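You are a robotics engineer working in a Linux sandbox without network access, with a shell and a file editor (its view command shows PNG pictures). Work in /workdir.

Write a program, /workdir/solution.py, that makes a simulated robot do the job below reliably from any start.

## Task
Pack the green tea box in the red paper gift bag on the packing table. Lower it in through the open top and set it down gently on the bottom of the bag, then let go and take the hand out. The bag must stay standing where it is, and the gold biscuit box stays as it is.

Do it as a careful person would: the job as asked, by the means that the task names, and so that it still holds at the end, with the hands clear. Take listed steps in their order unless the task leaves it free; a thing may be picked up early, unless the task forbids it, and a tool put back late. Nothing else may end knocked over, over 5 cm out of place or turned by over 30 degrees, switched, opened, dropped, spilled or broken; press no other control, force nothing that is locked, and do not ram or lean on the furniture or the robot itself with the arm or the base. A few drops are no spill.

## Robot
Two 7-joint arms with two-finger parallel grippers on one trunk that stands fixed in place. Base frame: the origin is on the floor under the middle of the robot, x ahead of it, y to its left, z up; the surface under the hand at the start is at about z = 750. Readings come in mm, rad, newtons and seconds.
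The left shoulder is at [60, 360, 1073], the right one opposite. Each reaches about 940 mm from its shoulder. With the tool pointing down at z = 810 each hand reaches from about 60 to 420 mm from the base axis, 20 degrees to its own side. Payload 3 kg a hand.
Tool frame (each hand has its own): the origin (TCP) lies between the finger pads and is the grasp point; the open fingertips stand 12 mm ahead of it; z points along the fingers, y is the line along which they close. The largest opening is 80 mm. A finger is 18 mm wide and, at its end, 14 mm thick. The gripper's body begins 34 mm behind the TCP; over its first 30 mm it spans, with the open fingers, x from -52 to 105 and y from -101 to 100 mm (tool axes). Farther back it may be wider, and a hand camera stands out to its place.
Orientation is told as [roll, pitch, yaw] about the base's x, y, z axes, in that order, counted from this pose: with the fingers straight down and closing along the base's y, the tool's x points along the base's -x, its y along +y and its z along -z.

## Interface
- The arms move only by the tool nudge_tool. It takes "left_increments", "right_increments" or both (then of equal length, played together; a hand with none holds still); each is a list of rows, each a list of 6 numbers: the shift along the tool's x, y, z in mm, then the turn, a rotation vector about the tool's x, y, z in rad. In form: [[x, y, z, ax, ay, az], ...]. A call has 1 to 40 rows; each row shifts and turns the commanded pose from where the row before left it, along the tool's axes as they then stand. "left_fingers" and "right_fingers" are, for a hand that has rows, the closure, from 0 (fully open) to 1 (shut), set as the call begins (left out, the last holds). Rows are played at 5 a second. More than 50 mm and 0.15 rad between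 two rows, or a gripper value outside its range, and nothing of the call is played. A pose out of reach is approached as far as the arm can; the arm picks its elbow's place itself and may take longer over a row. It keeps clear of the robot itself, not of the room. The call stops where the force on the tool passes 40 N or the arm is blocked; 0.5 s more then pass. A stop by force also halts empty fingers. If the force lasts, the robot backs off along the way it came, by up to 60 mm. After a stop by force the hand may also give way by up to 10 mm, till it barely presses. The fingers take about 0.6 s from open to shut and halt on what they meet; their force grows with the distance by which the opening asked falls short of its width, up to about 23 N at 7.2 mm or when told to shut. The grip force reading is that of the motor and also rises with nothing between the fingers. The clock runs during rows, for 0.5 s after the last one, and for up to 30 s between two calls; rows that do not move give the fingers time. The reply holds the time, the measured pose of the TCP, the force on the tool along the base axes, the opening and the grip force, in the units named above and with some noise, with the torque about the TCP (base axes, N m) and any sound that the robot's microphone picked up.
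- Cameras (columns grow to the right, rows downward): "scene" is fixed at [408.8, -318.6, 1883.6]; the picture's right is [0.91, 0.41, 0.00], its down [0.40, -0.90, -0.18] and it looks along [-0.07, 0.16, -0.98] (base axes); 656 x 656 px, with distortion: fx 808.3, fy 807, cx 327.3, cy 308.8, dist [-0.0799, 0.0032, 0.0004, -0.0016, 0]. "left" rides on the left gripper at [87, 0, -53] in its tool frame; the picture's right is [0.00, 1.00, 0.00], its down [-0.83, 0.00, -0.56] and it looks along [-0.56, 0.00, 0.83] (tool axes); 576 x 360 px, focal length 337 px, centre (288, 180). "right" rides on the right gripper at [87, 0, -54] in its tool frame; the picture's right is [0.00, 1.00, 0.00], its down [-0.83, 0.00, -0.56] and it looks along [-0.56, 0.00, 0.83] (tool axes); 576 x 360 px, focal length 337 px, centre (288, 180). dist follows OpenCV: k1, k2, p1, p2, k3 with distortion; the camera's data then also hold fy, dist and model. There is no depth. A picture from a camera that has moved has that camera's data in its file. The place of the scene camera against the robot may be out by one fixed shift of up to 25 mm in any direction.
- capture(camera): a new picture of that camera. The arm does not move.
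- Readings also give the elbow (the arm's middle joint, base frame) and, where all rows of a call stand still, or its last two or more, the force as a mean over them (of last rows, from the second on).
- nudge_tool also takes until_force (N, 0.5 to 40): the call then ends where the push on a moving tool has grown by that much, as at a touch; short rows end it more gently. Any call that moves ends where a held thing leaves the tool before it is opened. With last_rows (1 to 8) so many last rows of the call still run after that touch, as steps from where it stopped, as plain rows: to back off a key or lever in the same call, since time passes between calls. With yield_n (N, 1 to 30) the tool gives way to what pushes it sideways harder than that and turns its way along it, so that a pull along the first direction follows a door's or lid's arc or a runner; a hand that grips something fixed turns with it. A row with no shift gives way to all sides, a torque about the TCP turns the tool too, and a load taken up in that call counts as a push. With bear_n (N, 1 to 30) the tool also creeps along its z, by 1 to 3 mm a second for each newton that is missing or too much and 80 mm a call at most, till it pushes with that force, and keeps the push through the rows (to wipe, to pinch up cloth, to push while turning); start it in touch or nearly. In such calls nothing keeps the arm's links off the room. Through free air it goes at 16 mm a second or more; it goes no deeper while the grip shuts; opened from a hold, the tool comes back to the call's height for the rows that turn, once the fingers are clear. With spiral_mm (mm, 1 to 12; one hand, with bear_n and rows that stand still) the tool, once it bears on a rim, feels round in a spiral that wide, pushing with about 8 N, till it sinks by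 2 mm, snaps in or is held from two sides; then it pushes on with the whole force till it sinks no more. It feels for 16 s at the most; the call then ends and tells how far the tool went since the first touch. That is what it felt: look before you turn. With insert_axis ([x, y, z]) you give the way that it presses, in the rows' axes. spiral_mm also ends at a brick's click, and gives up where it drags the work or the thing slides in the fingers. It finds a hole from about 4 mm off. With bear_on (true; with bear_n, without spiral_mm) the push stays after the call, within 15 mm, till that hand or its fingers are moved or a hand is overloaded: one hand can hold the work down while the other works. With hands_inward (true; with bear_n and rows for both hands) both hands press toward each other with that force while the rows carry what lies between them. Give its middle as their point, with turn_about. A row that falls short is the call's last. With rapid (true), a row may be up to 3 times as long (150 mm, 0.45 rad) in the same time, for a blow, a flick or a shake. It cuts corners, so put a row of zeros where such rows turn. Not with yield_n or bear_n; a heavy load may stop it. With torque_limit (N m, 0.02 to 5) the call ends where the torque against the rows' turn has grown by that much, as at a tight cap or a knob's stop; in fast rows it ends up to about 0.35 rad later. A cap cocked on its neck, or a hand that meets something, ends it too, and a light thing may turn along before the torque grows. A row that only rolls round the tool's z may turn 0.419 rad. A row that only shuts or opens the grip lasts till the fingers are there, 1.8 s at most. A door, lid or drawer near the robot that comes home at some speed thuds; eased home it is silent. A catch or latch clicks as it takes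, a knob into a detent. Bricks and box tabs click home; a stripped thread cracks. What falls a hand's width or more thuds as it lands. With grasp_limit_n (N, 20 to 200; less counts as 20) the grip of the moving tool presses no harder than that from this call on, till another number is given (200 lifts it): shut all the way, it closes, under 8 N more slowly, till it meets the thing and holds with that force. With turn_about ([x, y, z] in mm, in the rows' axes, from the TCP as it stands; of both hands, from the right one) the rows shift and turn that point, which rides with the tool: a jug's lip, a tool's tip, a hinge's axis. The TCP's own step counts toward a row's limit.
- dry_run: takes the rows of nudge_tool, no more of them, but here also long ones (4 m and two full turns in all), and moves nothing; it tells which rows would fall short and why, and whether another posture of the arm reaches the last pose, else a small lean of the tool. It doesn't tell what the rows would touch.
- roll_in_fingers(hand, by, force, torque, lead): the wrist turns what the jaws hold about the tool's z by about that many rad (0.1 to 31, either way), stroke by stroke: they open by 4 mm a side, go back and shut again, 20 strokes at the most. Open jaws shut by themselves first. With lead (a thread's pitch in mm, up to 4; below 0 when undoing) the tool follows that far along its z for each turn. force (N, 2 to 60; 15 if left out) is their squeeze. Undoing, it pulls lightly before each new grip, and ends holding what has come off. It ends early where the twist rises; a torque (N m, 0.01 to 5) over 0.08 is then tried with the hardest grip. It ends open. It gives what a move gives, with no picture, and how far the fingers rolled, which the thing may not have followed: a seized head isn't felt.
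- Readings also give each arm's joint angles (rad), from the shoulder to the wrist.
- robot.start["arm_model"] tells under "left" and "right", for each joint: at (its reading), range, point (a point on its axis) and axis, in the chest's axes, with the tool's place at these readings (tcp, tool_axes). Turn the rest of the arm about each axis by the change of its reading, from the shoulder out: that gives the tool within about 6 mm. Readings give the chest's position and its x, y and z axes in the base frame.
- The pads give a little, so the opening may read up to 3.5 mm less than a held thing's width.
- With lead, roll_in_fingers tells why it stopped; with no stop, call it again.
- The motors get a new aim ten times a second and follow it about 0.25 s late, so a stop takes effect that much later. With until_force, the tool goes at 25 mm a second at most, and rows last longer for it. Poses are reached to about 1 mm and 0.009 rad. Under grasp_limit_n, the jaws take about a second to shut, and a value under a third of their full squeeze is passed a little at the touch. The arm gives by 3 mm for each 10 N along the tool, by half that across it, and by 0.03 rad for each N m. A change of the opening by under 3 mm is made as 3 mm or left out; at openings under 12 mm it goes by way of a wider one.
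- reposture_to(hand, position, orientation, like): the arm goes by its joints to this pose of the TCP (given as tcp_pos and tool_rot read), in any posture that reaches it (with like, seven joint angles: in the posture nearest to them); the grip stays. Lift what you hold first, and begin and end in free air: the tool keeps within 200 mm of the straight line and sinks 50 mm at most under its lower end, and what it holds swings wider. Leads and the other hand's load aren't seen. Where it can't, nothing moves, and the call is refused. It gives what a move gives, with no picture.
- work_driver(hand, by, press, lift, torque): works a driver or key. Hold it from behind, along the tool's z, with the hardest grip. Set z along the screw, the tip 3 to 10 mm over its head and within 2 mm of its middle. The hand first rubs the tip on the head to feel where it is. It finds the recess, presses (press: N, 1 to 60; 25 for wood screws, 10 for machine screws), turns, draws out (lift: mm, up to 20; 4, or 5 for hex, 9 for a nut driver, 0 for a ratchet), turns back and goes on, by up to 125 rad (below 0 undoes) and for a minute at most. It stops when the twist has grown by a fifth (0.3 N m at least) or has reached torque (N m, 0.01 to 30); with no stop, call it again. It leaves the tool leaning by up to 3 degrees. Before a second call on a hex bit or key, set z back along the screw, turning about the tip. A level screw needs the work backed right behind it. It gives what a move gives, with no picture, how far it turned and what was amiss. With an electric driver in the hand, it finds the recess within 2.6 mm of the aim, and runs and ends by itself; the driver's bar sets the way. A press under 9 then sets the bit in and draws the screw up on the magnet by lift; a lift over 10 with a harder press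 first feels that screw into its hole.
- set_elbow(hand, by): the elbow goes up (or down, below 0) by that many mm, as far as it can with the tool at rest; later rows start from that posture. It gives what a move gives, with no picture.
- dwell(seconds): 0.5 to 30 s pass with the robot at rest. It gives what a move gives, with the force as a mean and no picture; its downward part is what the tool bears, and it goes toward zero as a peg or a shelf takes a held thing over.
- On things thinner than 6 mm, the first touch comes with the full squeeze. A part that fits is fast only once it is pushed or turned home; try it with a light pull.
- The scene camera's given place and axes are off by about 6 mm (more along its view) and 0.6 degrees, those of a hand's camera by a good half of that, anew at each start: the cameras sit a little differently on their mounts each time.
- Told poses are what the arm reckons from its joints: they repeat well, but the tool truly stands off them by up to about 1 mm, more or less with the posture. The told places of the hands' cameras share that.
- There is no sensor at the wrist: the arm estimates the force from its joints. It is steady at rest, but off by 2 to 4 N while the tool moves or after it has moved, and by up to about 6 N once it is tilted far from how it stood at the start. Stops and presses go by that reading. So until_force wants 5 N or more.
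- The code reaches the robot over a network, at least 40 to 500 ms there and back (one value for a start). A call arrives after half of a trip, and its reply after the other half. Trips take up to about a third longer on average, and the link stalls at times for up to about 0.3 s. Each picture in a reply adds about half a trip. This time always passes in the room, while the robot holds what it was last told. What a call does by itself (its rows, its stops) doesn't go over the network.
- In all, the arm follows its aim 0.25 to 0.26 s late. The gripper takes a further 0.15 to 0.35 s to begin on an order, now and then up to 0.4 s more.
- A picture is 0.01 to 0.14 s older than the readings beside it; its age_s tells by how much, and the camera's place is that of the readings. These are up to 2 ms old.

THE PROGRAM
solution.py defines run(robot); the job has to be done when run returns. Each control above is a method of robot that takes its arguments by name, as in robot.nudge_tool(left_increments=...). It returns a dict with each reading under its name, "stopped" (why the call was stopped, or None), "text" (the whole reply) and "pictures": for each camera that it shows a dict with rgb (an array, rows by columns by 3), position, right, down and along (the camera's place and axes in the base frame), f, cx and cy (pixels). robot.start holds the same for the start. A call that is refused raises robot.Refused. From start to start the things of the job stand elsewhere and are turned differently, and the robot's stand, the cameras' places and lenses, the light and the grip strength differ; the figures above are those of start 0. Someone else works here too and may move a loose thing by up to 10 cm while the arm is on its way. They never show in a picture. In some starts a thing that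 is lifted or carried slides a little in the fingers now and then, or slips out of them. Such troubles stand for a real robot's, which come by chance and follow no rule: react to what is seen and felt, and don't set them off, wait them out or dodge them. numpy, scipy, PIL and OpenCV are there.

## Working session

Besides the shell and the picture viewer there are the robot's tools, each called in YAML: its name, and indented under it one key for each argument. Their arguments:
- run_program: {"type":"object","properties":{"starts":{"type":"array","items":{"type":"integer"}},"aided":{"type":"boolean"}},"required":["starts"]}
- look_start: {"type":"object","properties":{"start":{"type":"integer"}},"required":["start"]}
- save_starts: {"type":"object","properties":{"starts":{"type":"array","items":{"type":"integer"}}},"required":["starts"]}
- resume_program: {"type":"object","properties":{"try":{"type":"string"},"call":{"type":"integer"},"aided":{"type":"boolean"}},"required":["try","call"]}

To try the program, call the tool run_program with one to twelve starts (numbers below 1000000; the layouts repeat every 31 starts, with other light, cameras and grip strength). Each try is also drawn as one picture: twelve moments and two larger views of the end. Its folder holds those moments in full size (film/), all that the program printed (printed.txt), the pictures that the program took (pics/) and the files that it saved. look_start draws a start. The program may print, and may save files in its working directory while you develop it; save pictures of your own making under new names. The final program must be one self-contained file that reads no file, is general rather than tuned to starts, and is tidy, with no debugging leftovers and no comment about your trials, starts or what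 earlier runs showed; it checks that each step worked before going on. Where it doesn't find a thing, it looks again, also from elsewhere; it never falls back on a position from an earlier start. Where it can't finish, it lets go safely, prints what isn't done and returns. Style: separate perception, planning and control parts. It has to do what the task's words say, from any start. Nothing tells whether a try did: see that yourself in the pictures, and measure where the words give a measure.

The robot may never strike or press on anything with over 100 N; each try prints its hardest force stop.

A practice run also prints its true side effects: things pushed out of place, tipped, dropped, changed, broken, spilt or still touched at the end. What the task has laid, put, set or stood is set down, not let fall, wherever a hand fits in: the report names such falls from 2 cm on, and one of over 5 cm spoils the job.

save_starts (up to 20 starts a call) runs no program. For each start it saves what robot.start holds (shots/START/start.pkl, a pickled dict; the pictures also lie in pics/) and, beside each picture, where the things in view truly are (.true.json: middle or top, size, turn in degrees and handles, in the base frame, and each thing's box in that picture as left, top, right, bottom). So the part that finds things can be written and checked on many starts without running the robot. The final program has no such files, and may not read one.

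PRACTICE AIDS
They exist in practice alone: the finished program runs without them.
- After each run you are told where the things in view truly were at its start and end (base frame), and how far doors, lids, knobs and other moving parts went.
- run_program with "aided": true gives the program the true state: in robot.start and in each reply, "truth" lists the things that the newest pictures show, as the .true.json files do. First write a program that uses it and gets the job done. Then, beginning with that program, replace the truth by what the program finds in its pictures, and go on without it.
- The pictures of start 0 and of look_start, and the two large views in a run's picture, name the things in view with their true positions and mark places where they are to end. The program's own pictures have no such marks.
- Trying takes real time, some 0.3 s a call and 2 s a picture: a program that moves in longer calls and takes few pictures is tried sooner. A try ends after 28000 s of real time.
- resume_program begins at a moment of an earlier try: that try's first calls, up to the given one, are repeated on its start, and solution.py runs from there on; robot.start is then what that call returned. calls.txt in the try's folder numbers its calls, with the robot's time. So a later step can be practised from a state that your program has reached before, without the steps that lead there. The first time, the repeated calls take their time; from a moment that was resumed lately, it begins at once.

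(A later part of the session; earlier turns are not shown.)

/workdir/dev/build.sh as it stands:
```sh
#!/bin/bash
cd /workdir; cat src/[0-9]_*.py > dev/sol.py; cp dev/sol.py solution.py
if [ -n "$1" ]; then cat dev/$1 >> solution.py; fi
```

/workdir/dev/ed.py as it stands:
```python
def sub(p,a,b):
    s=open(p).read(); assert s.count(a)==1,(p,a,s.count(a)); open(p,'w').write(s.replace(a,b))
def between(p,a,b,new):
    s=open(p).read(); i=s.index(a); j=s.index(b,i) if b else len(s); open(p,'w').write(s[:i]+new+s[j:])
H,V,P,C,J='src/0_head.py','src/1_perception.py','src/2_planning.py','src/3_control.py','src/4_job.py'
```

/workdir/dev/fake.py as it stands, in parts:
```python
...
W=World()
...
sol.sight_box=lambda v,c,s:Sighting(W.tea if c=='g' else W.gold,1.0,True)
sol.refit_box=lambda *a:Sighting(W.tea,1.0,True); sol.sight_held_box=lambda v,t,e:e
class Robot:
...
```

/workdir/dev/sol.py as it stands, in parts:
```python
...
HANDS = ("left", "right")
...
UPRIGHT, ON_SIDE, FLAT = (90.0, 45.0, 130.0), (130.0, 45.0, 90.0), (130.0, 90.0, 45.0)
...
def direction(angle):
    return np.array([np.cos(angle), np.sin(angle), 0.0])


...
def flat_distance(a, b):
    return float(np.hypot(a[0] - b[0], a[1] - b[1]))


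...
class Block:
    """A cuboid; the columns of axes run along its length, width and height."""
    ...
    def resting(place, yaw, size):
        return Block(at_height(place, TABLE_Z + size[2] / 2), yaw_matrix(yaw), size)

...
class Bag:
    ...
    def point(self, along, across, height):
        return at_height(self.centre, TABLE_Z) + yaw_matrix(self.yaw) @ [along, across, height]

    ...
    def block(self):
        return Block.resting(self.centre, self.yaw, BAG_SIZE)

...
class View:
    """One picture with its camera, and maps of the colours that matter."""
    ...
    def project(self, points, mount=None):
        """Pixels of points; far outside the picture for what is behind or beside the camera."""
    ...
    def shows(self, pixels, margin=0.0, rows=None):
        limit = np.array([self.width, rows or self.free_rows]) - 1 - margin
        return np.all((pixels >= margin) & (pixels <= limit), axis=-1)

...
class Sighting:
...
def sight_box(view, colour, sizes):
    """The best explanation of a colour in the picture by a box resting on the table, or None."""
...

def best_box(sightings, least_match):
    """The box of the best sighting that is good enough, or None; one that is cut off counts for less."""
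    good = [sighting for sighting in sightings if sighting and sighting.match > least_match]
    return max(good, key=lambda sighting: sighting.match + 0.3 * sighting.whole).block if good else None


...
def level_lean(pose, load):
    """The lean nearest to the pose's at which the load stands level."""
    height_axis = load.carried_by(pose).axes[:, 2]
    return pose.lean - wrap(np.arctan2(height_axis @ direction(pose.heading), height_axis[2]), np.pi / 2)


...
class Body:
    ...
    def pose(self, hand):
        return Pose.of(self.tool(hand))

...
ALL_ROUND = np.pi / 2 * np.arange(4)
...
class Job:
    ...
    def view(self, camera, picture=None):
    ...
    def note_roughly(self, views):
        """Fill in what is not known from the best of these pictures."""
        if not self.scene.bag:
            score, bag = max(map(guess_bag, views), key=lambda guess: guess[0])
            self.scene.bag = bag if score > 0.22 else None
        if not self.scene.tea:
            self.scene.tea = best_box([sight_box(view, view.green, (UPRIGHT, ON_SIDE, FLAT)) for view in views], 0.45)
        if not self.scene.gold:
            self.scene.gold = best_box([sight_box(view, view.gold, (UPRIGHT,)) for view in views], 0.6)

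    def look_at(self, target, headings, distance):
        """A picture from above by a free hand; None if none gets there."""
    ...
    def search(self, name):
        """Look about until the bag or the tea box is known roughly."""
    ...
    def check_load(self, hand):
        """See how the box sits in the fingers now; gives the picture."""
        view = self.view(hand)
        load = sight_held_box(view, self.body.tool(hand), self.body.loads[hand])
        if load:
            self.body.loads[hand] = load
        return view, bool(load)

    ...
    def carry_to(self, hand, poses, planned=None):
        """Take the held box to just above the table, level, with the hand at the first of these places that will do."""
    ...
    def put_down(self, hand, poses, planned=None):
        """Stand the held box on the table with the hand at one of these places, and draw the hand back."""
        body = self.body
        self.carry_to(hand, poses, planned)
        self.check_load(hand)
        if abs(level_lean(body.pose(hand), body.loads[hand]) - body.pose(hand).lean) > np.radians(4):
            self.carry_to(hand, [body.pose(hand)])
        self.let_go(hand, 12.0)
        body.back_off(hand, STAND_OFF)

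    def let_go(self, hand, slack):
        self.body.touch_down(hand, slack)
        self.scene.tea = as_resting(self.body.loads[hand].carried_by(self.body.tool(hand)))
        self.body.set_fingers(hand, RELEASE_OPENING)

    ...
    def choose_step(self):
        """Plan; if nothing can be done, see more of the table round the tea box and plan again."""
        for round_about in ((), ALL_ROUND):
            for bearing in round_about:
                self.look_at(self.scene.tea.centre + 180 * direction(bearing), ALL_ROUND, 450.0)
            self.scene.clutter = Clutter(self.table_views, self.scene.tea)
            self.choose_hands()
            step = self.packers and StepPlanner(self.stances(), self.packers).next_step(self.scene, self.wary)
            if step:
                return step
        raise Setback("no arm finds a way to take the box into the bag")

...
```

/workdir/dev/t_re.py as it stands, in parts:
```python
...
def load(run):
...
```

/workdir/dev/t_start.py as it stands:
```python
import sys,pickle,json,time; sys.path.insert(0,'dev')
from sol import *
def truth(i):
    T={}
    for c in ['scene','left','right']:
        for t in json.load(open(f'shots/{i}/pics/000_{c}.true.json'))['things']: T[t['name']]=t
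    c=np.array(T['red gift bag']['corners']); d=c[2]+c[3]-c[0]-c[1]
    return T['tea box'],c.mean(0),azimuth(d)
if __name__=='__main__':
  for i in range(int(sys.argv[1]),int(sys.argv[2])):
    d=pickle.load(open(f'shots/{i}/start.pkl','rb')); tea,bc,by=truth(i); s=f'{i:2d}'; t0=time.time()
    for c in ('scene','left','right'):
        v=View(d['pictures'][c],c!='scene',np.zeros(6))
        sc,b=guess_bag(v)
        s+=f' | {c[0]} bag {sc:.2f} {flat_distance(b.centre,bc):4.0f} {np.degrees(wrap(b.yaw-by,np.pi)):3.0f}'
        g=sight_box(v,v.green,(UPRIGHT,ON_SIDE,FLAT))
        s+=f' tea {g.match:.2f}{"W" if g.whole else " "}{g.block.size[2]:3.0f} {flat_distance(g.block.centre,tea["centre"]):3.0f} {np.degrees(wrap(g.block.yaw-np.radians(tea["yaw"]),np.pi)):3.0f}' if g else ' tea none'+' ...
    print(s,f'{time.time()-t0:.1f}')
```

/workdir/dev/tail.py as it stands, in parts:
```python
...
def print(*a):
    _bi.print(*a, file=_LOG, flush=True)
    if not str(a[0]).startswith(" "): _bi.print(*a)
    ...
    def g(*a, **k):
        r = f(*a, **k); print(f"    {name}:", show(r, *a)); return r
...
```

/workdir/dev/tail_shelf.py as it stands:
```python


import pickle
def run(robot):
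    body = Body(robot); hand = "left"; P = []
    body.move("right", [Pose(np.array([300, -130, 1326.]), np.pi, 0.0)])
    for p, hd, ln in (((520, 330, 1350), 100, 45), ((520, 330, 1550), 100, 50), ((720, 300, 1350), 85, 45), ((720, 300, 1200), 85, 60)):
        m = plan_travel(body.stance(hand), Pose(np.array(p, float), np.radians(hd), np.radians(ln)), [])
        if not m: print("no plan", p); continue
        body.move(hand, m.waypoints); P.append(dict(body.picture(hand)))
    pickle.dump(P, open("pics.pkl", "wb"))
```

View /workdir/dev/m.png

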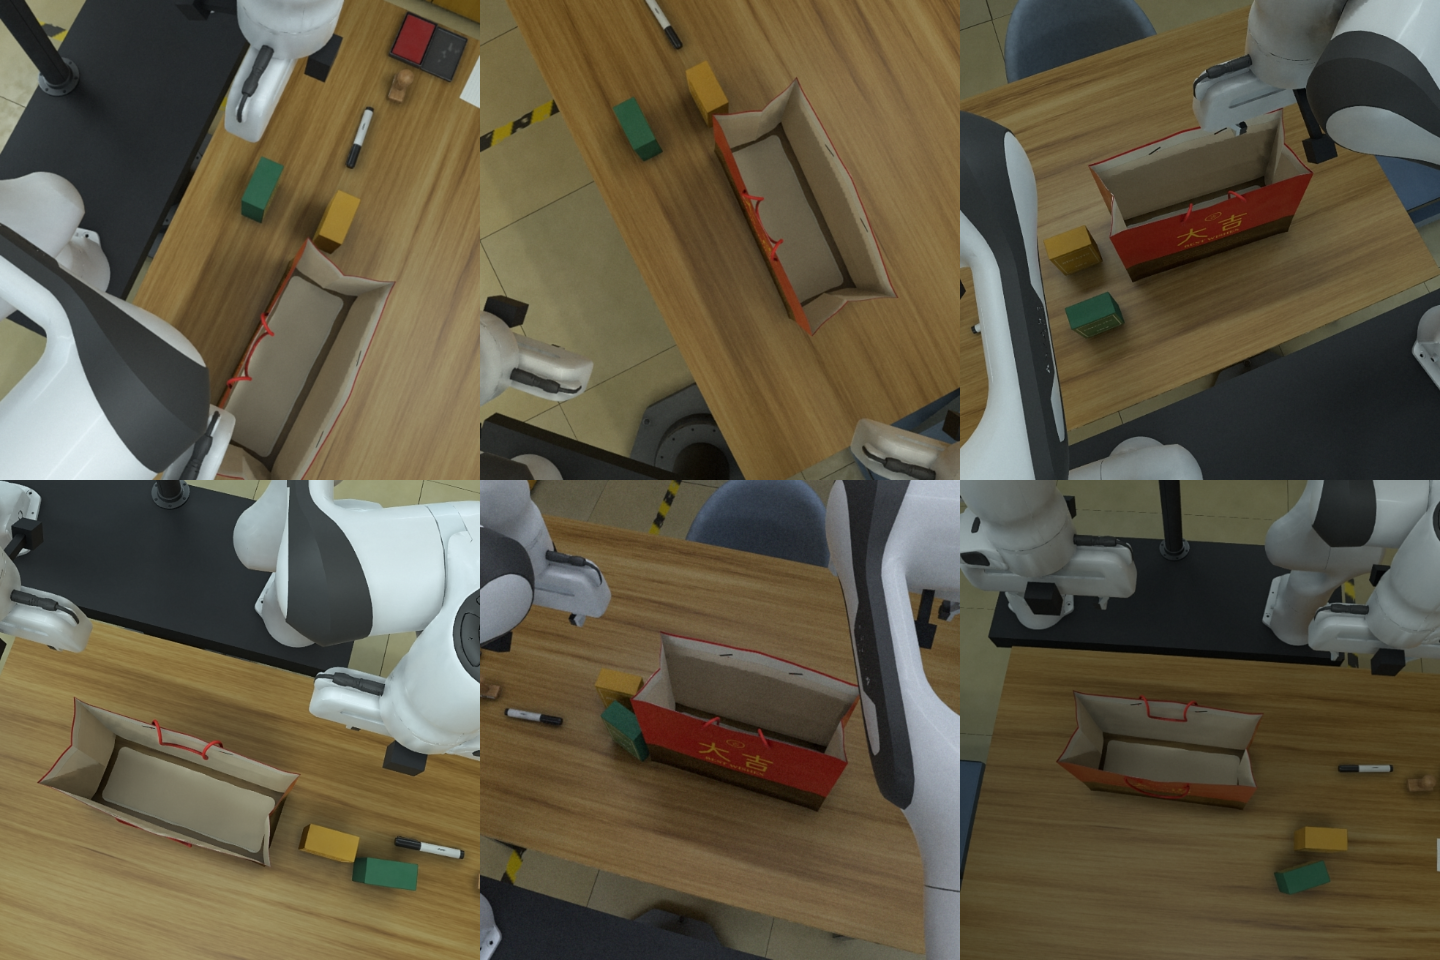

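```bash
cd /workdir; for d in runs/*; do if [ -f $d/calls.txt ] && [ $(wc -l < $d/calls.txt) -lt 16 ] && [ -f $d/pics.pkl ]; then echo $d $(wc -l < $d/calls.txt); fi; done | tail; ls -la dev/tail_shelf.py; ls -lad --time-style=full-iso runs/* | awk '{print $7, $9}' | awk -F'[ _]' '!s[$2]++' | tail -n 25
```

```text
runs/008_start28 12
runs/036_start28 3
runs/037_start28 7
-rw-r--r-- 1 agent agent 557 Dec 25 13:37 dev/tail_shelf.py
11:39:43.678697739 runs/024_start2
11:41:39.370701968 runs/025_start2
11:43:17.702705562 runs/026_start2
11:51:59.406724630 runs/027_start2
12:15:51.450776970 runs/028_start1
12:40:58.326832045 runs/029_start1
12:43:54.190838472 runs/030_start1
12:53:27.342859421 runs/031_start1
13:11:40.526899376 runs/032_start32
13:17:36.494912386 runs/033_start32
13:22:50.534923864 runs/034_start32
13:26:27.358931789 runs/035_start32
13:36:54.702954718 runs/036_start28
13:38:18.830957792 runs/037_start28
13:48:30.734980157 runs/038_start20
14:10:22.139028088 runs/039_start0
15:25:10.527192135 runs/040_start11
15:50:47.635248315 runs/041_start18
16:09:20.243288980 runs/042_start105
16:32:10.867339075 runs/043_start124
17:14:29.407431857 runs/044_start128
17:29:17.035464299 runs/045_start146
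18:03:01.019538274 runs/047_start158
19:17:24.931701426 runs/049_start131
20:51:30.103907753 runs/050_start131
```

```bash
cd /workdir; python3 - <<'EOF'
import cv2,numpy as np,pickle
P=pickle.load(open('runs/037_start28/pics.pkl','rb'))
ims=[p['rgb'][...,::-1] for p in P][:4]
for p in P: print(p['position'],p['along'])
while len(ims)<4: ims.append(ims[0]*0)
cv2.imwrite('/workdir/dev/m.png',np.vstack([np.hstack(ims[:2]),np.hstack(ims[2:])]))
EOF
```

```text
[ 502.   427.4 1328. ] [ 0.1739 -0.9667 -0.1878]
[ 502.6  426.3 1519.3] [ 0.1746 -0.9796 -0.0991]
[ 726.7  387.4 1151.4] [-0.0936 -0.9925  0.0777]
```

View /workdir/dev/m.png

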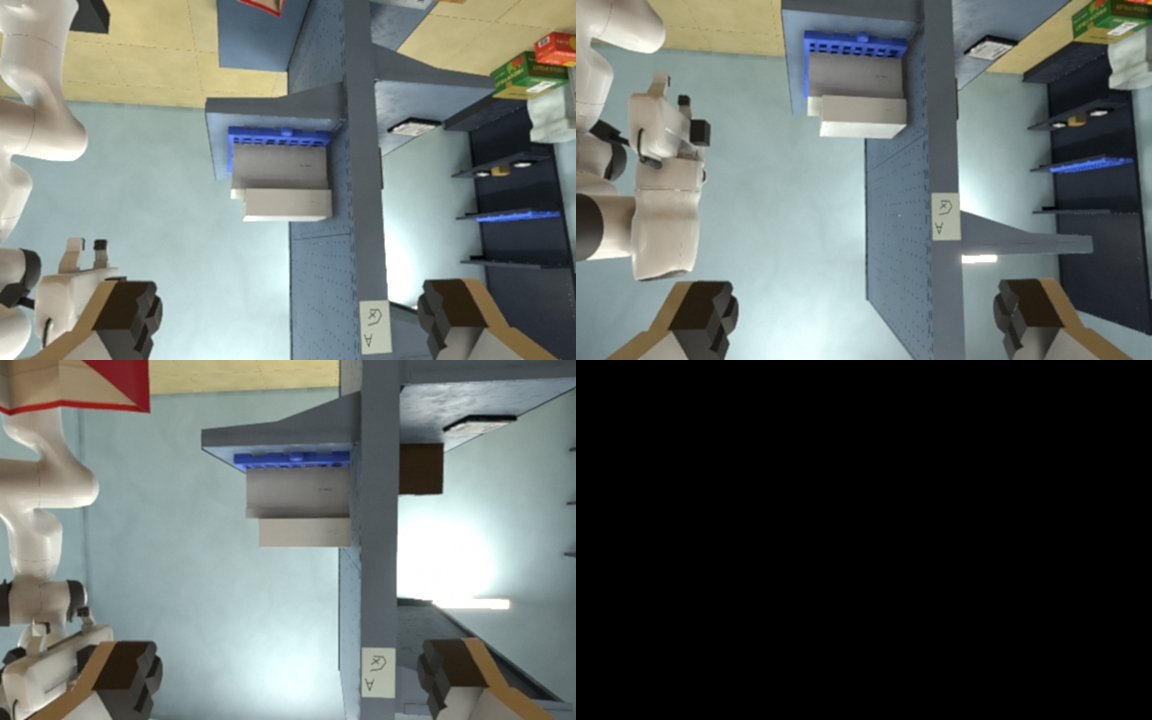

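```bash
cd /workdir; cat > /tmp/e.py <<'EOF'
import sys; sys.path.insert(0,'dev')
from ed import *
sub(J,'''        """Plan; if nothing can be done, see more of the table round the tea box and plan again."""
        for round_about in ((), ALL_ROUND):
            for bearing in round_about:
                self.look_at(self.scene.tea.centre + 180 * direction(bearing), ALL_ROUND, 450.0)
''','''        """Plan; if nothing can be done, see more of the table round the tea box and beside the bag, and plan again."""
        tea, bag = self.scene.tea, self.scene.bag
        round_tea = [(tea.centre + 180 * direction(bearing), ALL_ROUND, 450.0) for bearing in ALL_ROUND]
        beside_bag = [(bag.point(0, across, 0), bag.yaw + ALL_ROUND[1::2], 520.0) for across in (200, -200)]
        for looks in ([], round_tea + beside_bag):
            for look in looks:
                self.look_at(*look)
''')
sub(J,'''        self.check_load(hand)
        if abs(level_lean(body.pose(hand), body.loads[hand]) - body.pose(hand).lean) > np.radians(4):
            self.carry_to(hand, [body.pose(hand)])
        self.let_go(hand, 12.0)
''','''        _, load_seen = self.check_load(hand)
        if abs(level_lean(body.pose(hand), body.loads[hand]) - body.pose(hand).lean) > np.radians(4):
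            self.carry_to(hand, [body.pose(hand)])
        self.let_go(hand, 12.0 if load_seen else 26.0)
''')
EOF
python3 /tmp/e.py; bash dev/build.sh; awk 'length>120{print FILENAME": "FNR}' src/*.py; sed -n '75,100p' runs/050_start148/log.txt | cut -c1-200; python3 dev/fake.py 5,10 3 f
```

```text
    sight_held_box: d[11.1  1.4 18.8] swing-1.2
  t118 l 4r [429.8 180.2 891.7] hd66 ln19 w43.4 F[-1.5, 1.0, -0.6] q[0.19, -0.04, 0.2, 2.66, 0.61, 0.62, -2.11] stopped in row 4 (left hand): the force on the tool changed by as much as was asked; the
  t120 l 4r [429.5 180.  891.8] hd67 ln19 w56.5 F[0.4, -0.3, 2.2] q[0.19, -0.04, 0.2, 2.66, 0.61, 0.62, -2.11]  
  t121 l 4r [440.1 205.7 972.9] hd67 ln19 w56.3 F[-0.1, 0.7, 0.5] q[0.14, -0.24, 0.15, 2.61, 0.48, 0.87, -2.04]  
  t123 l 4r [ 441.1  206.  1102.8] hd67 ln19 w56.3 F[-1.0, 0.5, 1.7] q[0.13, -0.42, 0.11, 2.43, 0.4, 1.22, -1.91]  
  t125 r 8r [ 495.3  -92.6 1269.9] hd-4 ln-25 w80.0 F[-1.1, 0.3, 0.6] q[0.21, -0.39, 0.35, 2.06, -0.14, 1.08, -2.47]  
  pic15 right
    fit_rim: [ 549.7  -96.4 1046. ] y86.4 m0.91 len870 ends205
    sight_box: tea [440.1 188.9 815. ] y67.3 m0.89 True
    plan_giving_way: [ 364.4  458.6 1326. ]
  t130 l 15r [ 365.3  457.7 1327.5] hd107 ln-0 w56.3 F[0.6, -0.2, -0.1] q[-0.24, -0.65, -0.04, 2.01, -0.03, 1.78, -1.56]  
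  t134 r 14r [ 383.1  204.3 1191.6] hd-24 ln-26 w80.0 F[-1.2, -0.8, 0.2] q[0.55, 0.38, 0.8, 1.41, -0.72, 1.56, -1.35]  
  pic16 right
    sight_box: tea [437.3 187.  815. ] y66.6 m0.96 True
    sight_box: gold [597. 174. 815.] y77.3 m0.45 False
  t137 r 8r [ 532.1  182.6 1194. ] hd2 ln-25 w80.0 F[-1.1, 0.3, -0.2] q[0.31, 0.46, 0.83, 1.36, -0.75, 1.27, -1.97]  
  pic17 right
    sight_box: gold [591.4 182.  815. ] y88.3 m0.41 True
Pack h130 r ln22 o28 w70 gap29 room84 waryFalse views8 cpu0
  t140 r 4r [ 532.   182.6 1194. ] hd2 ln-26 w70.1 F[-1.1, 0.5, -0.2] q[0.31, 0.46, 0.83, 1.36, -0.75, 1.27, -1.96]  
  t144 r 17r [438.  190.5 949.8] hd67 ln22 w70.1 F[-1.6, 0.8, 1.3] q[0.45, 0.96, 0.91, 1.18, -0.68, 1.7, -3.0]  
  pic19 right
    refit: [437.6 185.5 815. ] y66.5 m0.97
  t150 r 19r [426.9 160.1 870.3] hd67 ln22 w70.1 F[-0.8, 0.1, 1.4] q[0.35, 0.96, 0.89, 1.44, -0.71, 1.49, -2.95]  
  pic20 right
    sight_held_box: d[-1.5  0.6  1.2] swing-0.6
 5 [389. 167.] y40 h45: Drag l g19 5s ln45 [310. 270.] y10 h45 | Drag l g26 3s ln30 [340. 570.] y-81 h45 | Setback: no arm finds a way to take the box into the bag. | Setback: no arm finds a way to take the box into the bag. | Not done: the tea box is not packed in the bag. 19s
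10 [691. 165.] y-86 h45: Drag l g16 4s ln45 [730. 210.] y-86 h45 | Setback: no arm finds a way to take the box into the bag. | Setback: no arm finds a way to take the box into the bag. | Not done: the tea box is not packed in the bag. 13s
```

```bash
cd /workdir; sed -n '1,13p' runs/050_start148/log.txt | cut -c1-200; python3 - <<'EOF'
import sys,pickle; sys.path.insert(0,'dev')
from sol import *
P=pickle.load(open('runs/050_start148/pics.pkl','rb'))
ims=[]
for k in (1,2,10):
    v=View(P[k],True,np.zeros(6)); ims.append(np.hstack([P[k]['rgb'][...,::-1],cv2.cvtColor((v.gold*255).astype(np.uint8),cv2.COLOR_GRAY2BGR)])); print(v.wood_blueness)
cv2.imwrite('dev/m.png',np.vstack(ims))
EOF
```

```text
    fit_mount: [-3.  -0.7  2.9]
    fit_mount: [-0.3 -3.8 -1.8]
    sight_box: tea [506.1 143.4 815. ] y67.4 m0.98 True
    sight_box: None
    sight_box: tea [516.5 139.1 815. ] y67.9 m0.96 False
    sight_box: gold [586.7 183.9 815. ] y-88.0 m0.81 True
    sight_box: None
    sight_box: gold [592.2 176.8 815. ] y89.7 m0.80 True
  t9 r 32r [ 499.1 -101.9 1270. ] hd-2 ln-26 w80.0 F[-0.2, 0.3, 0.1] q[0.51, -0.37, 0.09, 2.08, -0.26, 1.08, -2.43]  
  pic0 right
    fit_rim: [ 549.6  -96.  1046. ] y86.4 m0.93 len895 ends185
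    sight_box: None
    plan_giving_way: [ 369.7  440.4 1326. ]
-0.502009391784668
-0.5107865333557129
-0.5097837448120117
```

View /workdir/dev/m.png

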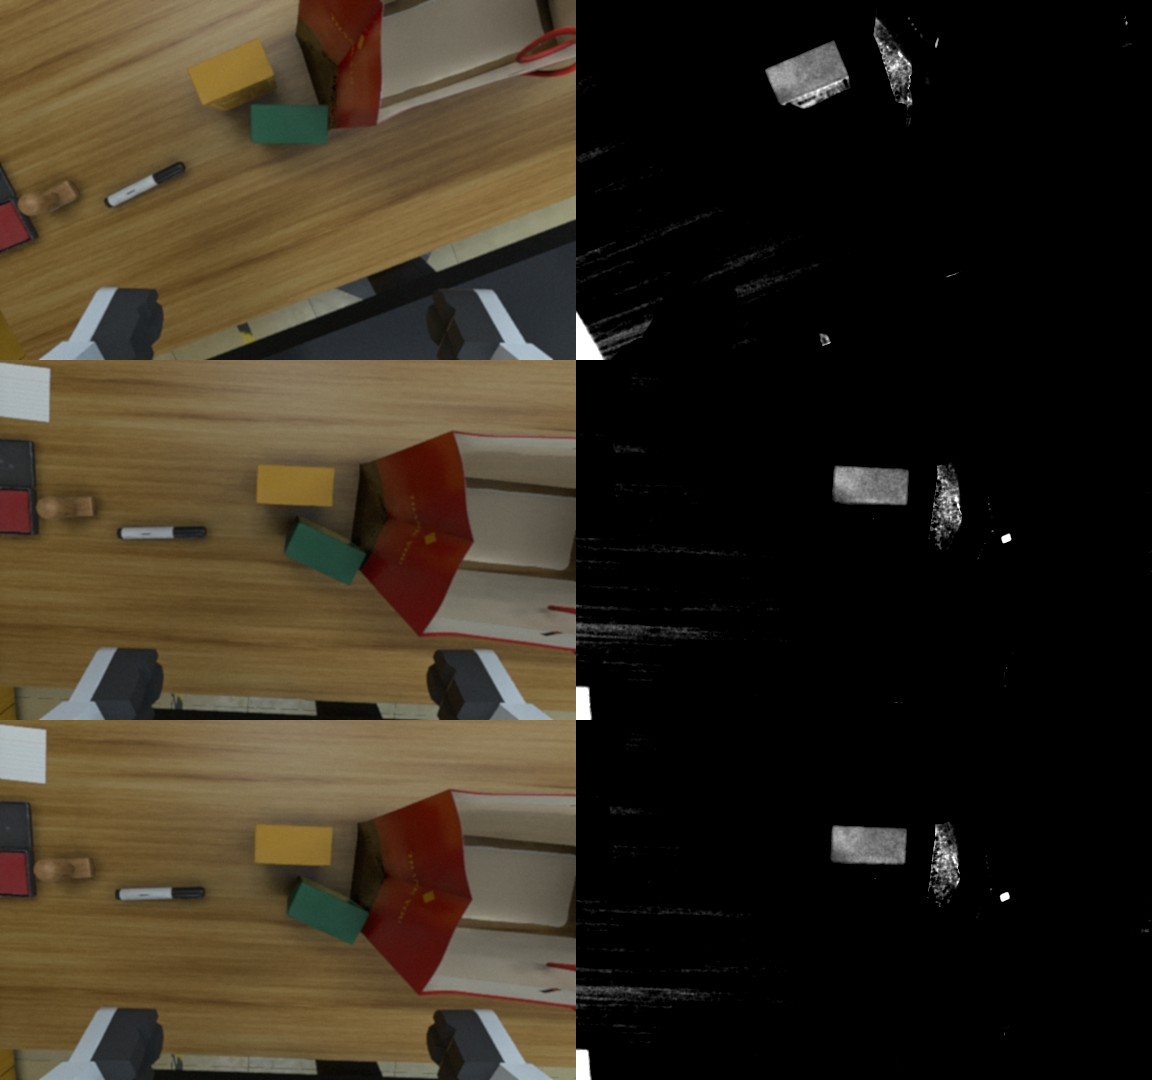

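```bash
cd /workdir; cat > /tmp/t7.py <<'EOF'
import sys,pickle,glob,re; sys.path.insert(0,'dev')
from sol import *
np.set_printoptions(suppress=True,precision=0)
part=int(sys.argv[1])
runs=[r for r in sorted(glob.glob('runs/*/pics.pkl')) if int(r[5:8])>=39][part::2]
for f in runs:
    s=int(re.search(r'start(\d+)',f)[1]); lay=pickle.load(open(f'dev/lay_{s%31}.pkl','rb')); g=Block.resting(lay[5],lay[6],UPRIGHT)
    P=[p for p in pickle.load(open(f,'rb')) if p.get('cam') in HANDS]; out=[]
    for p in P[:12]:
        v=View(p,True,np.zeros(6))
        if v.origin[2]<1150 or flat_distance(v.origin,g.centre)>200 or not v.shows(v.project(g.corners),12).all(): continue
        r=[sight_box(v,np.minimum(k*v.gold,1),(UPRIGHT,)) for k in (1,1.6)]
        out.append(' '.join(f"{x.match:.2f}/{flat_distance(x.block.centre,g.centre):.0f}" if x else '-' for x in r))
        if len(out)==3: break
    print(f[5:-9],' | '.join(out),flush=True)
EOF
export OMP_NUM_THREADS=1; (python3 /tmp/t7.py 0 > /tmp/a.txt & python3 /tmp/t7.py 1 > /tmp/b.txt; wait); sort /tmp/a.txt /tmp/b.txt
```

```text
039_start0 0.83/1 0.91/1
039_start10 0.94/6 0.97/6 | 0.95/8 0.95/8 | 0.97/5 0.99/5
039_start11 0.82/2 0.86/4 | 0.80/11 0.84/11 | 0.91/14 0.96/13
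039_start3 0.73/4 0.84/4
039_start4 
039_start5 0.90/6 0.52/53 | 0.84/8 0.45/69 | 0.79/7 0.32/60
039_start6 0.77/6 0.82/6 | 0.82/8 0.84/8
039_start8 0.88/2 0.94/2
040_start11 0.82/5 0.86/5 | 0.86/2 0.91/2
040_start13 0.67/6 0.69/6 | 0.75/3 0.81/3 | 0.89/4 0.92/4
040_start15 0.93/4 0.92/5 | 0.91/7 0.96/7
040_start16 0.63/8 0.85/9 | 0.79/7 0.87/7 | 0.76/7 0.95/7
040_start18 0.84/5 0.93/4 | 0.85/19 0.86/19 | 0.80/20 0.87/20
040_start19 0.71/10 0.79/10 | 0.72/7 0.79/7 | 0.91/4 0.95/4
040_start2 0.70/2 0.78/2 | 0.75/4 0.82/4
040_start21 0.75/1 0.85/1
040_start25 0.66/16 0.75/15 | 0.59/15 0.65/15 | 0.79/20 0.87/19
040_start28 0.47/53 0.50/457 | 0.86/2 0.93/3 | 0.91/4 0.94/4
040_start7 0.64/3 0.70/2 | 0.46/77 0.38/87 | - 0.34/85
040_start9 0.84/3 0.92/3 | 0.90/1 0.96/1 | 0.92/2 0.97/1
042_start105 0.92/5 0.97/5 | 0.98/5 0.99/6
042_start107 
042_start110 0.82/2 0.85/1 | 0.76/4 0.84/4 | 0.77/2 0.83/2
042_start113 0.72/4 0.86/4
042_start115 0.86/10 0.94/10 | 0.88/10 0.95/10
042_start116 0.38/49 0.29/67 | 0.71/4 0.78/4
042_start117 0.66/7 0.83/7 | 0.50/7 0.64/10 | 0.83/5 0.86/5
042_start119 0.69/23 0.72/23 | 0.88/21 0.92/21
042_start120 0.89/8 0.93/8
042_start122 0.89/3 0.92/3
042_start123 0.80/13 0.85/14 | 0.81/14 0.85/14 | 0.80/14 0.85/14
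042_start94 0.84/19 0.86/19
043_start124 0.63/3 0.74/2
043_start125 0.85/18 0.86/18
043_start126 0.71/4 0.78/4 | 0.78/6 0.85/6
043_start127 0.95/4 0.96/4
043_start128 
043_start129 0.88/5 0.93/5
043_start130 0.92/7 0.95/7 | 0.88/6 0.97/6
043_start131 0.77/7 0.88/7 | 0.88/11 0.89/11
043_start132 0.87/3 0.92/3
043_start133 0.70/3 0.77/3 | 0.77/5 0.86/5
043_start134 0.94/2 0.97/2
043_start135 0.87/6 0.94/6 | 0.81/6 0.86/6 | 0.89/6 0.94/6
044_start128 
044_start131 0.73/7 0.85/7
044_start136 0.90/1 0.96/1 | 0.92/2 0.96/2
044_start137 0.69/9 0.72/8 | 0.75/5 0.82/5
044_start138 
044_start139 0.91/2 0.94/2
044_start140 0.75/5 0.83/5
044_start141 0.92/4 0.94/4 | 0.83/4 0.86/4
044_start142 0.89/6 0.94/6
044_start143 0.87/8 0.92/7 | 0.44/19 0.97/8 | 0.83/8 0.90/8
044_start144 - 0.67/9
044_start145 
049_start131 0.74/7 0.84/7
049_start148 0.11/19 0.82/6 | - 0.63/9 | 0.37/8 0.67/6
049_start152 0.87/5 0.91/5 | 0.88/7 0.46/39 | 0.93/3 0.98/3
049_start153 0.89/2 0.94/2
049_start167 0.70/5 0.83/5 | 0.74/5 0.83/5 | 0.58/4 0.82/4
049_start169 0.91/8 0.93/8
050_start131 0.73/7 0.84/7 | 0.95/6 0.97/6
050_start148 0.55/6 0.82/6 | 0.26/13 0.64/7 | 0.53/5 0.81/5
050_start152 0.88/5 0.92/5 | 0.79/8 0.93/3 | 0.93/3 0.98/3
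050_start153 0.89/2 0.92/2 | 0.93/2 0.99/2 | 0.96/2 0.96/1
050_start167 0.70/5 0.83/5 | 0.67/4 0.79/4 | 0.74/4 0.85/4
050_start169 
```

```bash
cd /workdir; cat > /tmp/e.py <<'EOF'
import sys; sys.path.insert(0,'dev')
from ed import *
sub(V,'''def best_box(sightings, least_match):''','''def sight_tea(view):
    return sight_box(view, view.green, (UPRIGHT, ON_SIDE, FLAT))


def sight_gold(view):
    """Depending on the light, the gold box is much or only a little yellower than the wood."""
    sightings = (sight_box(view, np.minimum(gain * view.gold, 1), (UPRIGHT,)) for gain in (1.0, 1.6))
    return max(filter(None, sightings), key=lambda sighting: sighting.match, default=None)


def best_box(sightings, least_match):''')
s=open(J).read()
s=s.replace("[sight_box(view, view.green, (UPRIGHT, ON_SIDE, FLAT)) for view in views]","map(sight_tea, views)").replace("[sight_box(view, view.gold, (UPRIGHT,)) for view in views]","map(sight_gold, views)")
s=s.replace("sight_box(view, view.green, (UPRIGHT, ON_SIDE, FLAT))","sight_tea(view)").replace("sight_box(view, view.gold, (UPRIGHT,))","sight_gold(view)")
open(J,'w').write(s)
sub('dev/fake.py',"sol.refit_box=","sol.sight_gold=lambda v:Sighting(W.gold,1.0,True)\nsol.refit_box=")
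EOF
python3 /tmp/e.py; bash dev/build.sh; grep -n "sight_gold\|sight_tea\|sight_box" solution.py; cat > /tmp/t8.py <<'EOF'
import sys,pickle,glob,re; sys.path.insert(0,'dev')
from sol import *
np.set_printoptions(suppress=True,precision=0)
for f in sorted(glob.glob('shots/*/start.pkl'),key=lambda f:int(f.split('/')[1]))[int(sys.argv[1])::2]:
    s=int(f.split('/')[1]); lay=pickle.load(open(f'dev/lay_{s%31}.pkl','rb'))
    class R: start=pickle.load(open(f,'rb'))
    j=Job(R); V=[j.view(c,p) for c,p in R.start['pictures'].items()]
    old=best_box([sight_box(v,v.gold,(UPRIGHT,)) for v in V],0.6)
    print(f'{s:3d}',*(f'{flat_distance(b.centre,lay[5]):.0f}' if b else '-' for b in (old,j.scene.gold)),flush=True)
EOF
export OMP_NUM_THREADS=1; (python3 /tmp/t8.py 0 > /tmp/a.txt & python3 /tmp/t8.py 1 > /tmp/b.txt; wait); sort -n /tmp/a.txt /tmp/b.txt | paste - - - - - - - -
```

```text
447:def sight_box(view, colour, sizes):
460:def sight_tea(view):
461:    return sight_box(view, view.green, (UPRIGHT, ON_SIDE, FLAT))
464:def sight_gold(view):
466:    sightings = (sight_box(view, np.minimum(gain * view.gold, 1), (UPRIGHT,)) for gain in (1.0, 1.6))
1501:            self.scene.tea = best_box(map(sight_tea, views), 0.45)
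1503:            self.scene.gold = best_box(map(sight_gold, views), 0.6)
1551:            seen = sight_tea(view)
1560:            seen = view and sight_gold(view)
1572:        seen = sight_tea(view)
  0 3 4	  1 0 1	  2 4 4	  3 3 3	  4 5 4	  5 9 9	  6 2 2	  7 15 15
  8 21 21	  9 4 4	 10 4 12	 11 2 2	 12 11 4	 13 3 3	 14 6 7	 15 18 5
 16 0 1	 17 3 3	 18 3 4	 19 1 5	 20 3 3	 21 1 1	 22 4 4	 23 4 4
 24 28 5	 25 0 0	 26 20 20	 27 3 3	 28 0 1	 29 2 2	 30 18 7	 31 1 2
 32 34 35	 33 - 7	 34 6 6	 35 1 2	 36 9 9	 37 5 5	 38 5 5	 39 17 18
146 7 7	147 16 6	148 6 6	149 15 14	150 23 21	151 18 18	152 12 12	153 2 2
154 11 11	155 6 6	156 8 8	157 1 2	158 8 7	159 3 3	160 7 7	161 3 3
162 20 20	163 5 7	164 3 3	165 2 2	166 4 4	167 1 1	168 4 4	169 9 9
```

```bash
cd /workdir; bash dev/build.sh; rm -rf dev/src_v11; cp -r src dev/src_v11; tail -n 4 solution.py; grep -c "pickle\|open(" solution.py; python3 dev/fake.py 0-8 | cut -c1-160
```

```text
def run(robot):
    Job(robot).run()
0
 0 [333. -70.] y-90 h130: Pack r ln22 o28 w70 g32 0s | OK 1s
 1 [813. 361.] y45 h130: rep0.6 | Pack l ln22 o28 w70 g39 0s | OK 1s
 2 [ 479. -167.] y-75 h130: Move r ln-50 o18 w70 g39 1s | (up20 d196) | Pack r ln22 o28 w70 g99 0s | OK 1s
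 3 [629. 339.] y38 h130: Pack l ln22 o28 w70 g34 0s | OK 1s
 4 [454. -18.] y-41 h130: Pack r ln22 o28 w70 g37 0s | OK 0s
 5 [559. 332.] y30 h130: Pack l ln22 o28 w70 g23 0s | OK 1s
 6 [746.  35.] y-29 h130: Move r ln-20 o0 w70 g32 0s | (up20 d204) | Pack r ln22 o28 w70 g81 0s | OK 1s
 7 [378. 330.] y-90 h130: Pack r ln22 o28 w70 g17 0s | OK 1s
```

run_program:
  starts: [170,171,172,173,174,175,176,177,178,179,180,181]

```text
start 170: the program ran to its end; ended at 342 s after 121 calls; force stops 0; side effects: none; picture: runs/051_start170/film.png
truly, at the start (base frame, mm): tea box middle [582.0, 55.0, 815.0], turned 124.0 degrees; red gift bag middle [501.0, -350.0, 883.0]; red cord middle [437.0, -346.0, 1009.0]; red cord middle [582.0, -355.0, 928.0]
truly, at the end (base frame, mm): tea box middle [491.0, -298.0, 816.0], turned 171.0 degrees; red gift bag middle [502.0, -350.0, 883.0]; red cord middle [437.0, -347.0, 1009.0]; red cord middle [582.0, -355.0, 928.0]
Setback: the box slipped out of the fingers.
Setback: the box slipped out of the fingers.
Setback: the box slipped out of the fingers.
Setback: the box slipped out of the fingers.
The tea box is packed in the bag.

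start 171: the program ran to its end; ended at 92 s after 26 calls; force stops 0; side effects: none; picture: runs/051_start171/film.png
truly, at the start (base frame, mm): tea box middle [584.0, 335.0, 815.0], turned -165.0 degrees; red gift bag middle [501.0, -50.0, 883.0]; red cord middle [437.0, -46.0, 1009.0]; red cord middle [582.0, -55.0, 928.0]
truly, at the end (base frame, mm): tea box middle [493.0, 6.0, 816.0], turned -8.0 degrees; red gift bag middle [503.0, -50.0, 883.0]; red cord middle [438.0, -46.0, 1009.0]; red cord middle [583.0, -55.0, 928.0]
The tea box is packed in the bag.

start 172: the program ran to its end; ended at 138 s after 42 calls; force stops 0; side effects: none; picture: runs/051_start172/film.png
truly, at the start (base frame, mm): tea box middle [589.0, -96.0, 815.0], turned -111.0 degrees; red gift bag middle [501.0, -350.0, 883.0]; red cord middle [437.0, -346.0, 1009.0]
truly, at the end (base frame, mm): tea box middle [491.0, -294.0, 816.0], turned -8.0 degrees; red gift bag middle [502.0, -350.0, 883.0]; red cord middle [437.0, -346.0, 1009.0]
The tea box is packed in the bag.

start 173: the program ran to its end; ended at 85 s after 26 calls; force stops 0; side effects: none; picture: runs/051_start173/film.png
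truly, at the start (base frame, mm): tea box middle [567.0, 50.0, 815.0], turned 155.0 degrees; red gift bag middle [501.0, -300.0, 883.0]; red cord middle [437.0, -296.0, 1009.0]
truly, at the end (base frame, mm): tea box middle [493.0, -247.0, 816.0], turned -8.0 degrees; red gift bag middle [501.0, -300.0, 883.0]; red cord middle [437.0, -296.0, 1009.0]; red cord middle [582.0, -305.0, 928.0]
The tea box is packed in the bag.

start 174: the program ran to its end; ended at 1440 s after 480 calls; force stops 0; side effects: marker black was pushed out of place; picture: runs/051_start174/film.png
truly, at the start (base frame, mm): tea box middle [493.0, 326.0, 815.0], turned 110.0 degrees; red gift bag middle [501.0, 50.0, 883.0]; red cord middle [437.0, 54.0, 1009.0]
truly, at the end (base frame, mm): tea box middle [486.0, -5.0, 816.0], turned 2.0 degrees; red gift bag middle [501.0, 50.0, 883.0]; red cord middle [437.0, 54.0, 1009.0]
Setback: the box slipped out of the fingers.
Setback: the box slipped out of the fingers.
Setback: the box slipped out of the fingers.
Setback: the box slipped out of the fingers.
Setback: the box slipped out of the fingers.
Setback: the box slipped out of the fingers.
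Setback: the box slipped out of the fingers.
Setback: the box slipped out of the fingers.
Setback: the box slipped out of the fingers.
Setback: the box slipped out of the fingers.
Setback: the box slipped out of the fingers.
The tea box is packed in the bag.

start 175: the program ran to its end; ended at 92 s after 29 calls; force stops 0; side effects: none; picture: runs/051_start175/film.png
truly, at the start (base frame, mm): tea box middle [319.0, -120.0, 815.0], turned -90.0 degrees; red gift bag middle [501.0, -400.0, 883.0]; red cord middle [437.0, -396.0, 1009.0]
truly, at the end (base frame, mm): tea box middle [483.0, -450.0, 816.0], turned 179.0 degrees; red gift bag middle [501.0, -400.0, 883.0]; red cord middle [436.0, -396.0, 1009.0]
The tea box is packed in the bag.

start 176: the program ran to its end; ended at 95 s after 32 calls; force stops 0; side effects: none; picture: runs/051_start176/film.png
truly, at the start (base frame, mm): tea box middle [566.0, 319.0, 815.0], turned -164.0 degrees; red gift bag middle [501.0, -50.0, 883.0]; red cord middle [437.0, -46.0, 1009.0]; red cord middle [582.0, -55.0, 928.0]
truly, at the end (base frame, mm): tea box middle [488.0, 7.0, 816.0], turned 172.0 degrees; red gift bag middle [501.0, -50.0, 883.0]; red cord middle [437.0, -47.0, 1009.0]
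The tea box is packed in the bag.

start 177: the program ran to its end; ended at 153 s after 58 calls; force stops 0; side effects: none; picture: runs/051_start177/film.png
truly, at the start (base frame, mm): tea box middle [632.0, 4.0, 815.0], turned 43.0 degrees; red gift bag middle [501.0, -350.0, 883.0]; red cord middle [437.0, -346.0, 1009.0]
truly, at the end (base frame, mm): tea box middle [488.0, -294.0, 816.0], turned 172.0 degrees; red gift bag middle [501.0, -350.0, 883.0]; red cord middle [436.0, -347.0, 1009.0]
Setback: the box slipped out of the fingers.
The tea box is packed in the bag.

start 178: the program ran to its end; ended at 327 s after 121 calls; force stops 0; side effects: none; picture: runs/051_start178/film.png
truly, at the start (base frame, mm): tea box middle [591.0, 124.0, 815.0], turned -92.0 degrees; red gift bag middle [501.0, -350.0, 883.0]; red cord middle [437.0, -346.0, 1009.0]
truly, at the end (base frame, mm): tea box middle [492.0, -296.0, 816.0], turned -8.0 degrees; red gift bag middle [501.0, -350.0, 883.0]; red cord middle [436.0, -347.0, 1009.0]
Setback: the box slipped out of the fingers.
Setback: the box slipped out of the fingers.
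Setback: the box slipped out of the fingers.
Setback: the box slipped out of the fingers.
The tea box is packed in the bag.

start 179: the program ran to its end; ended at 142 s after 43 calls; force stops 0; side effects: none; picture: runs/051_start179/film.png
truly, at the start (base frame, mm): tea box middle [515.0, 140.0, 815.0], turned -113.0 degrees; red gift bag middle [551.0, -100.0, 883.0]; red cord middle [487.0, -96.0, 1009.0]; red cord middle [632.0, -105.0, 928.0]
truly, at the end (base frame, mm): tea box middle [540.0, -47.0, 816.0], turned -8.0 degrees; red gift bag middle [551.0, -100.0, 883.0]; red cord middle [487.0, -97.0, 1009.0]; red cord middle [632.0, -105.0, 928.0]
The tea box is packed in the bag.

start 180: the program ran to its end; ended at 476 s after 151 calls; force stops 1, the hardest at 40 N; side effects: none; picture: runs/051_start180/film.png
truly, at the start (base frame, mm): tea box middle [356.0, 330.0, 815.0], turned -90.0 degrees; red gift bag middle [501.0, 50.0, 883.0]; red cord middle [437.0, 54.0, 1009.0]
truly, at the end (base frame, mm): tea box middle [493.0, 104.0, 816.0], turned -9.0 degrees; red gift bag middle [501.0, 50.0, 883.0]; red cord middle [437.0, 53.0, 1009.0]
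Setback: the box slipped out of the fingers.
Setback: the box has shifted in the fingers.
Setback: the box slipped out of the fingers.
Setback: a move of the left hand ended early (stopped in row 19 (left hand): the force on the tool passed its limit at 40 N (the readings are from after the stop); the commanded pose is now the measured one).
Setback: the box slipped out of the fingers.
Setback: the box slipped out of the fingers.
The tea box is packed in the bag.

start 181: the program ran to its end; ended at 101 s after 31 calls; force stops 0; side effects: none; picture: runs/051_start181/film.png
truly, at the start (base frame, mm): tea box middle [331.0, -70.0, 815.0], turned -90.0 degrees; red gift bag middle [501.0, -350.0, 883.0]; red cord middle [437.0, -346.0, 1009.0]
truly, at the end (base frame, mm): tea box middle [491.0, -293.0, 816.0], turned -8.0 degrees; red gift bag middle [501.0, -350.0, 883.0]; red cord middle [436.0, -347.0, 1009.0]
The tea box is packed in the bag.
```

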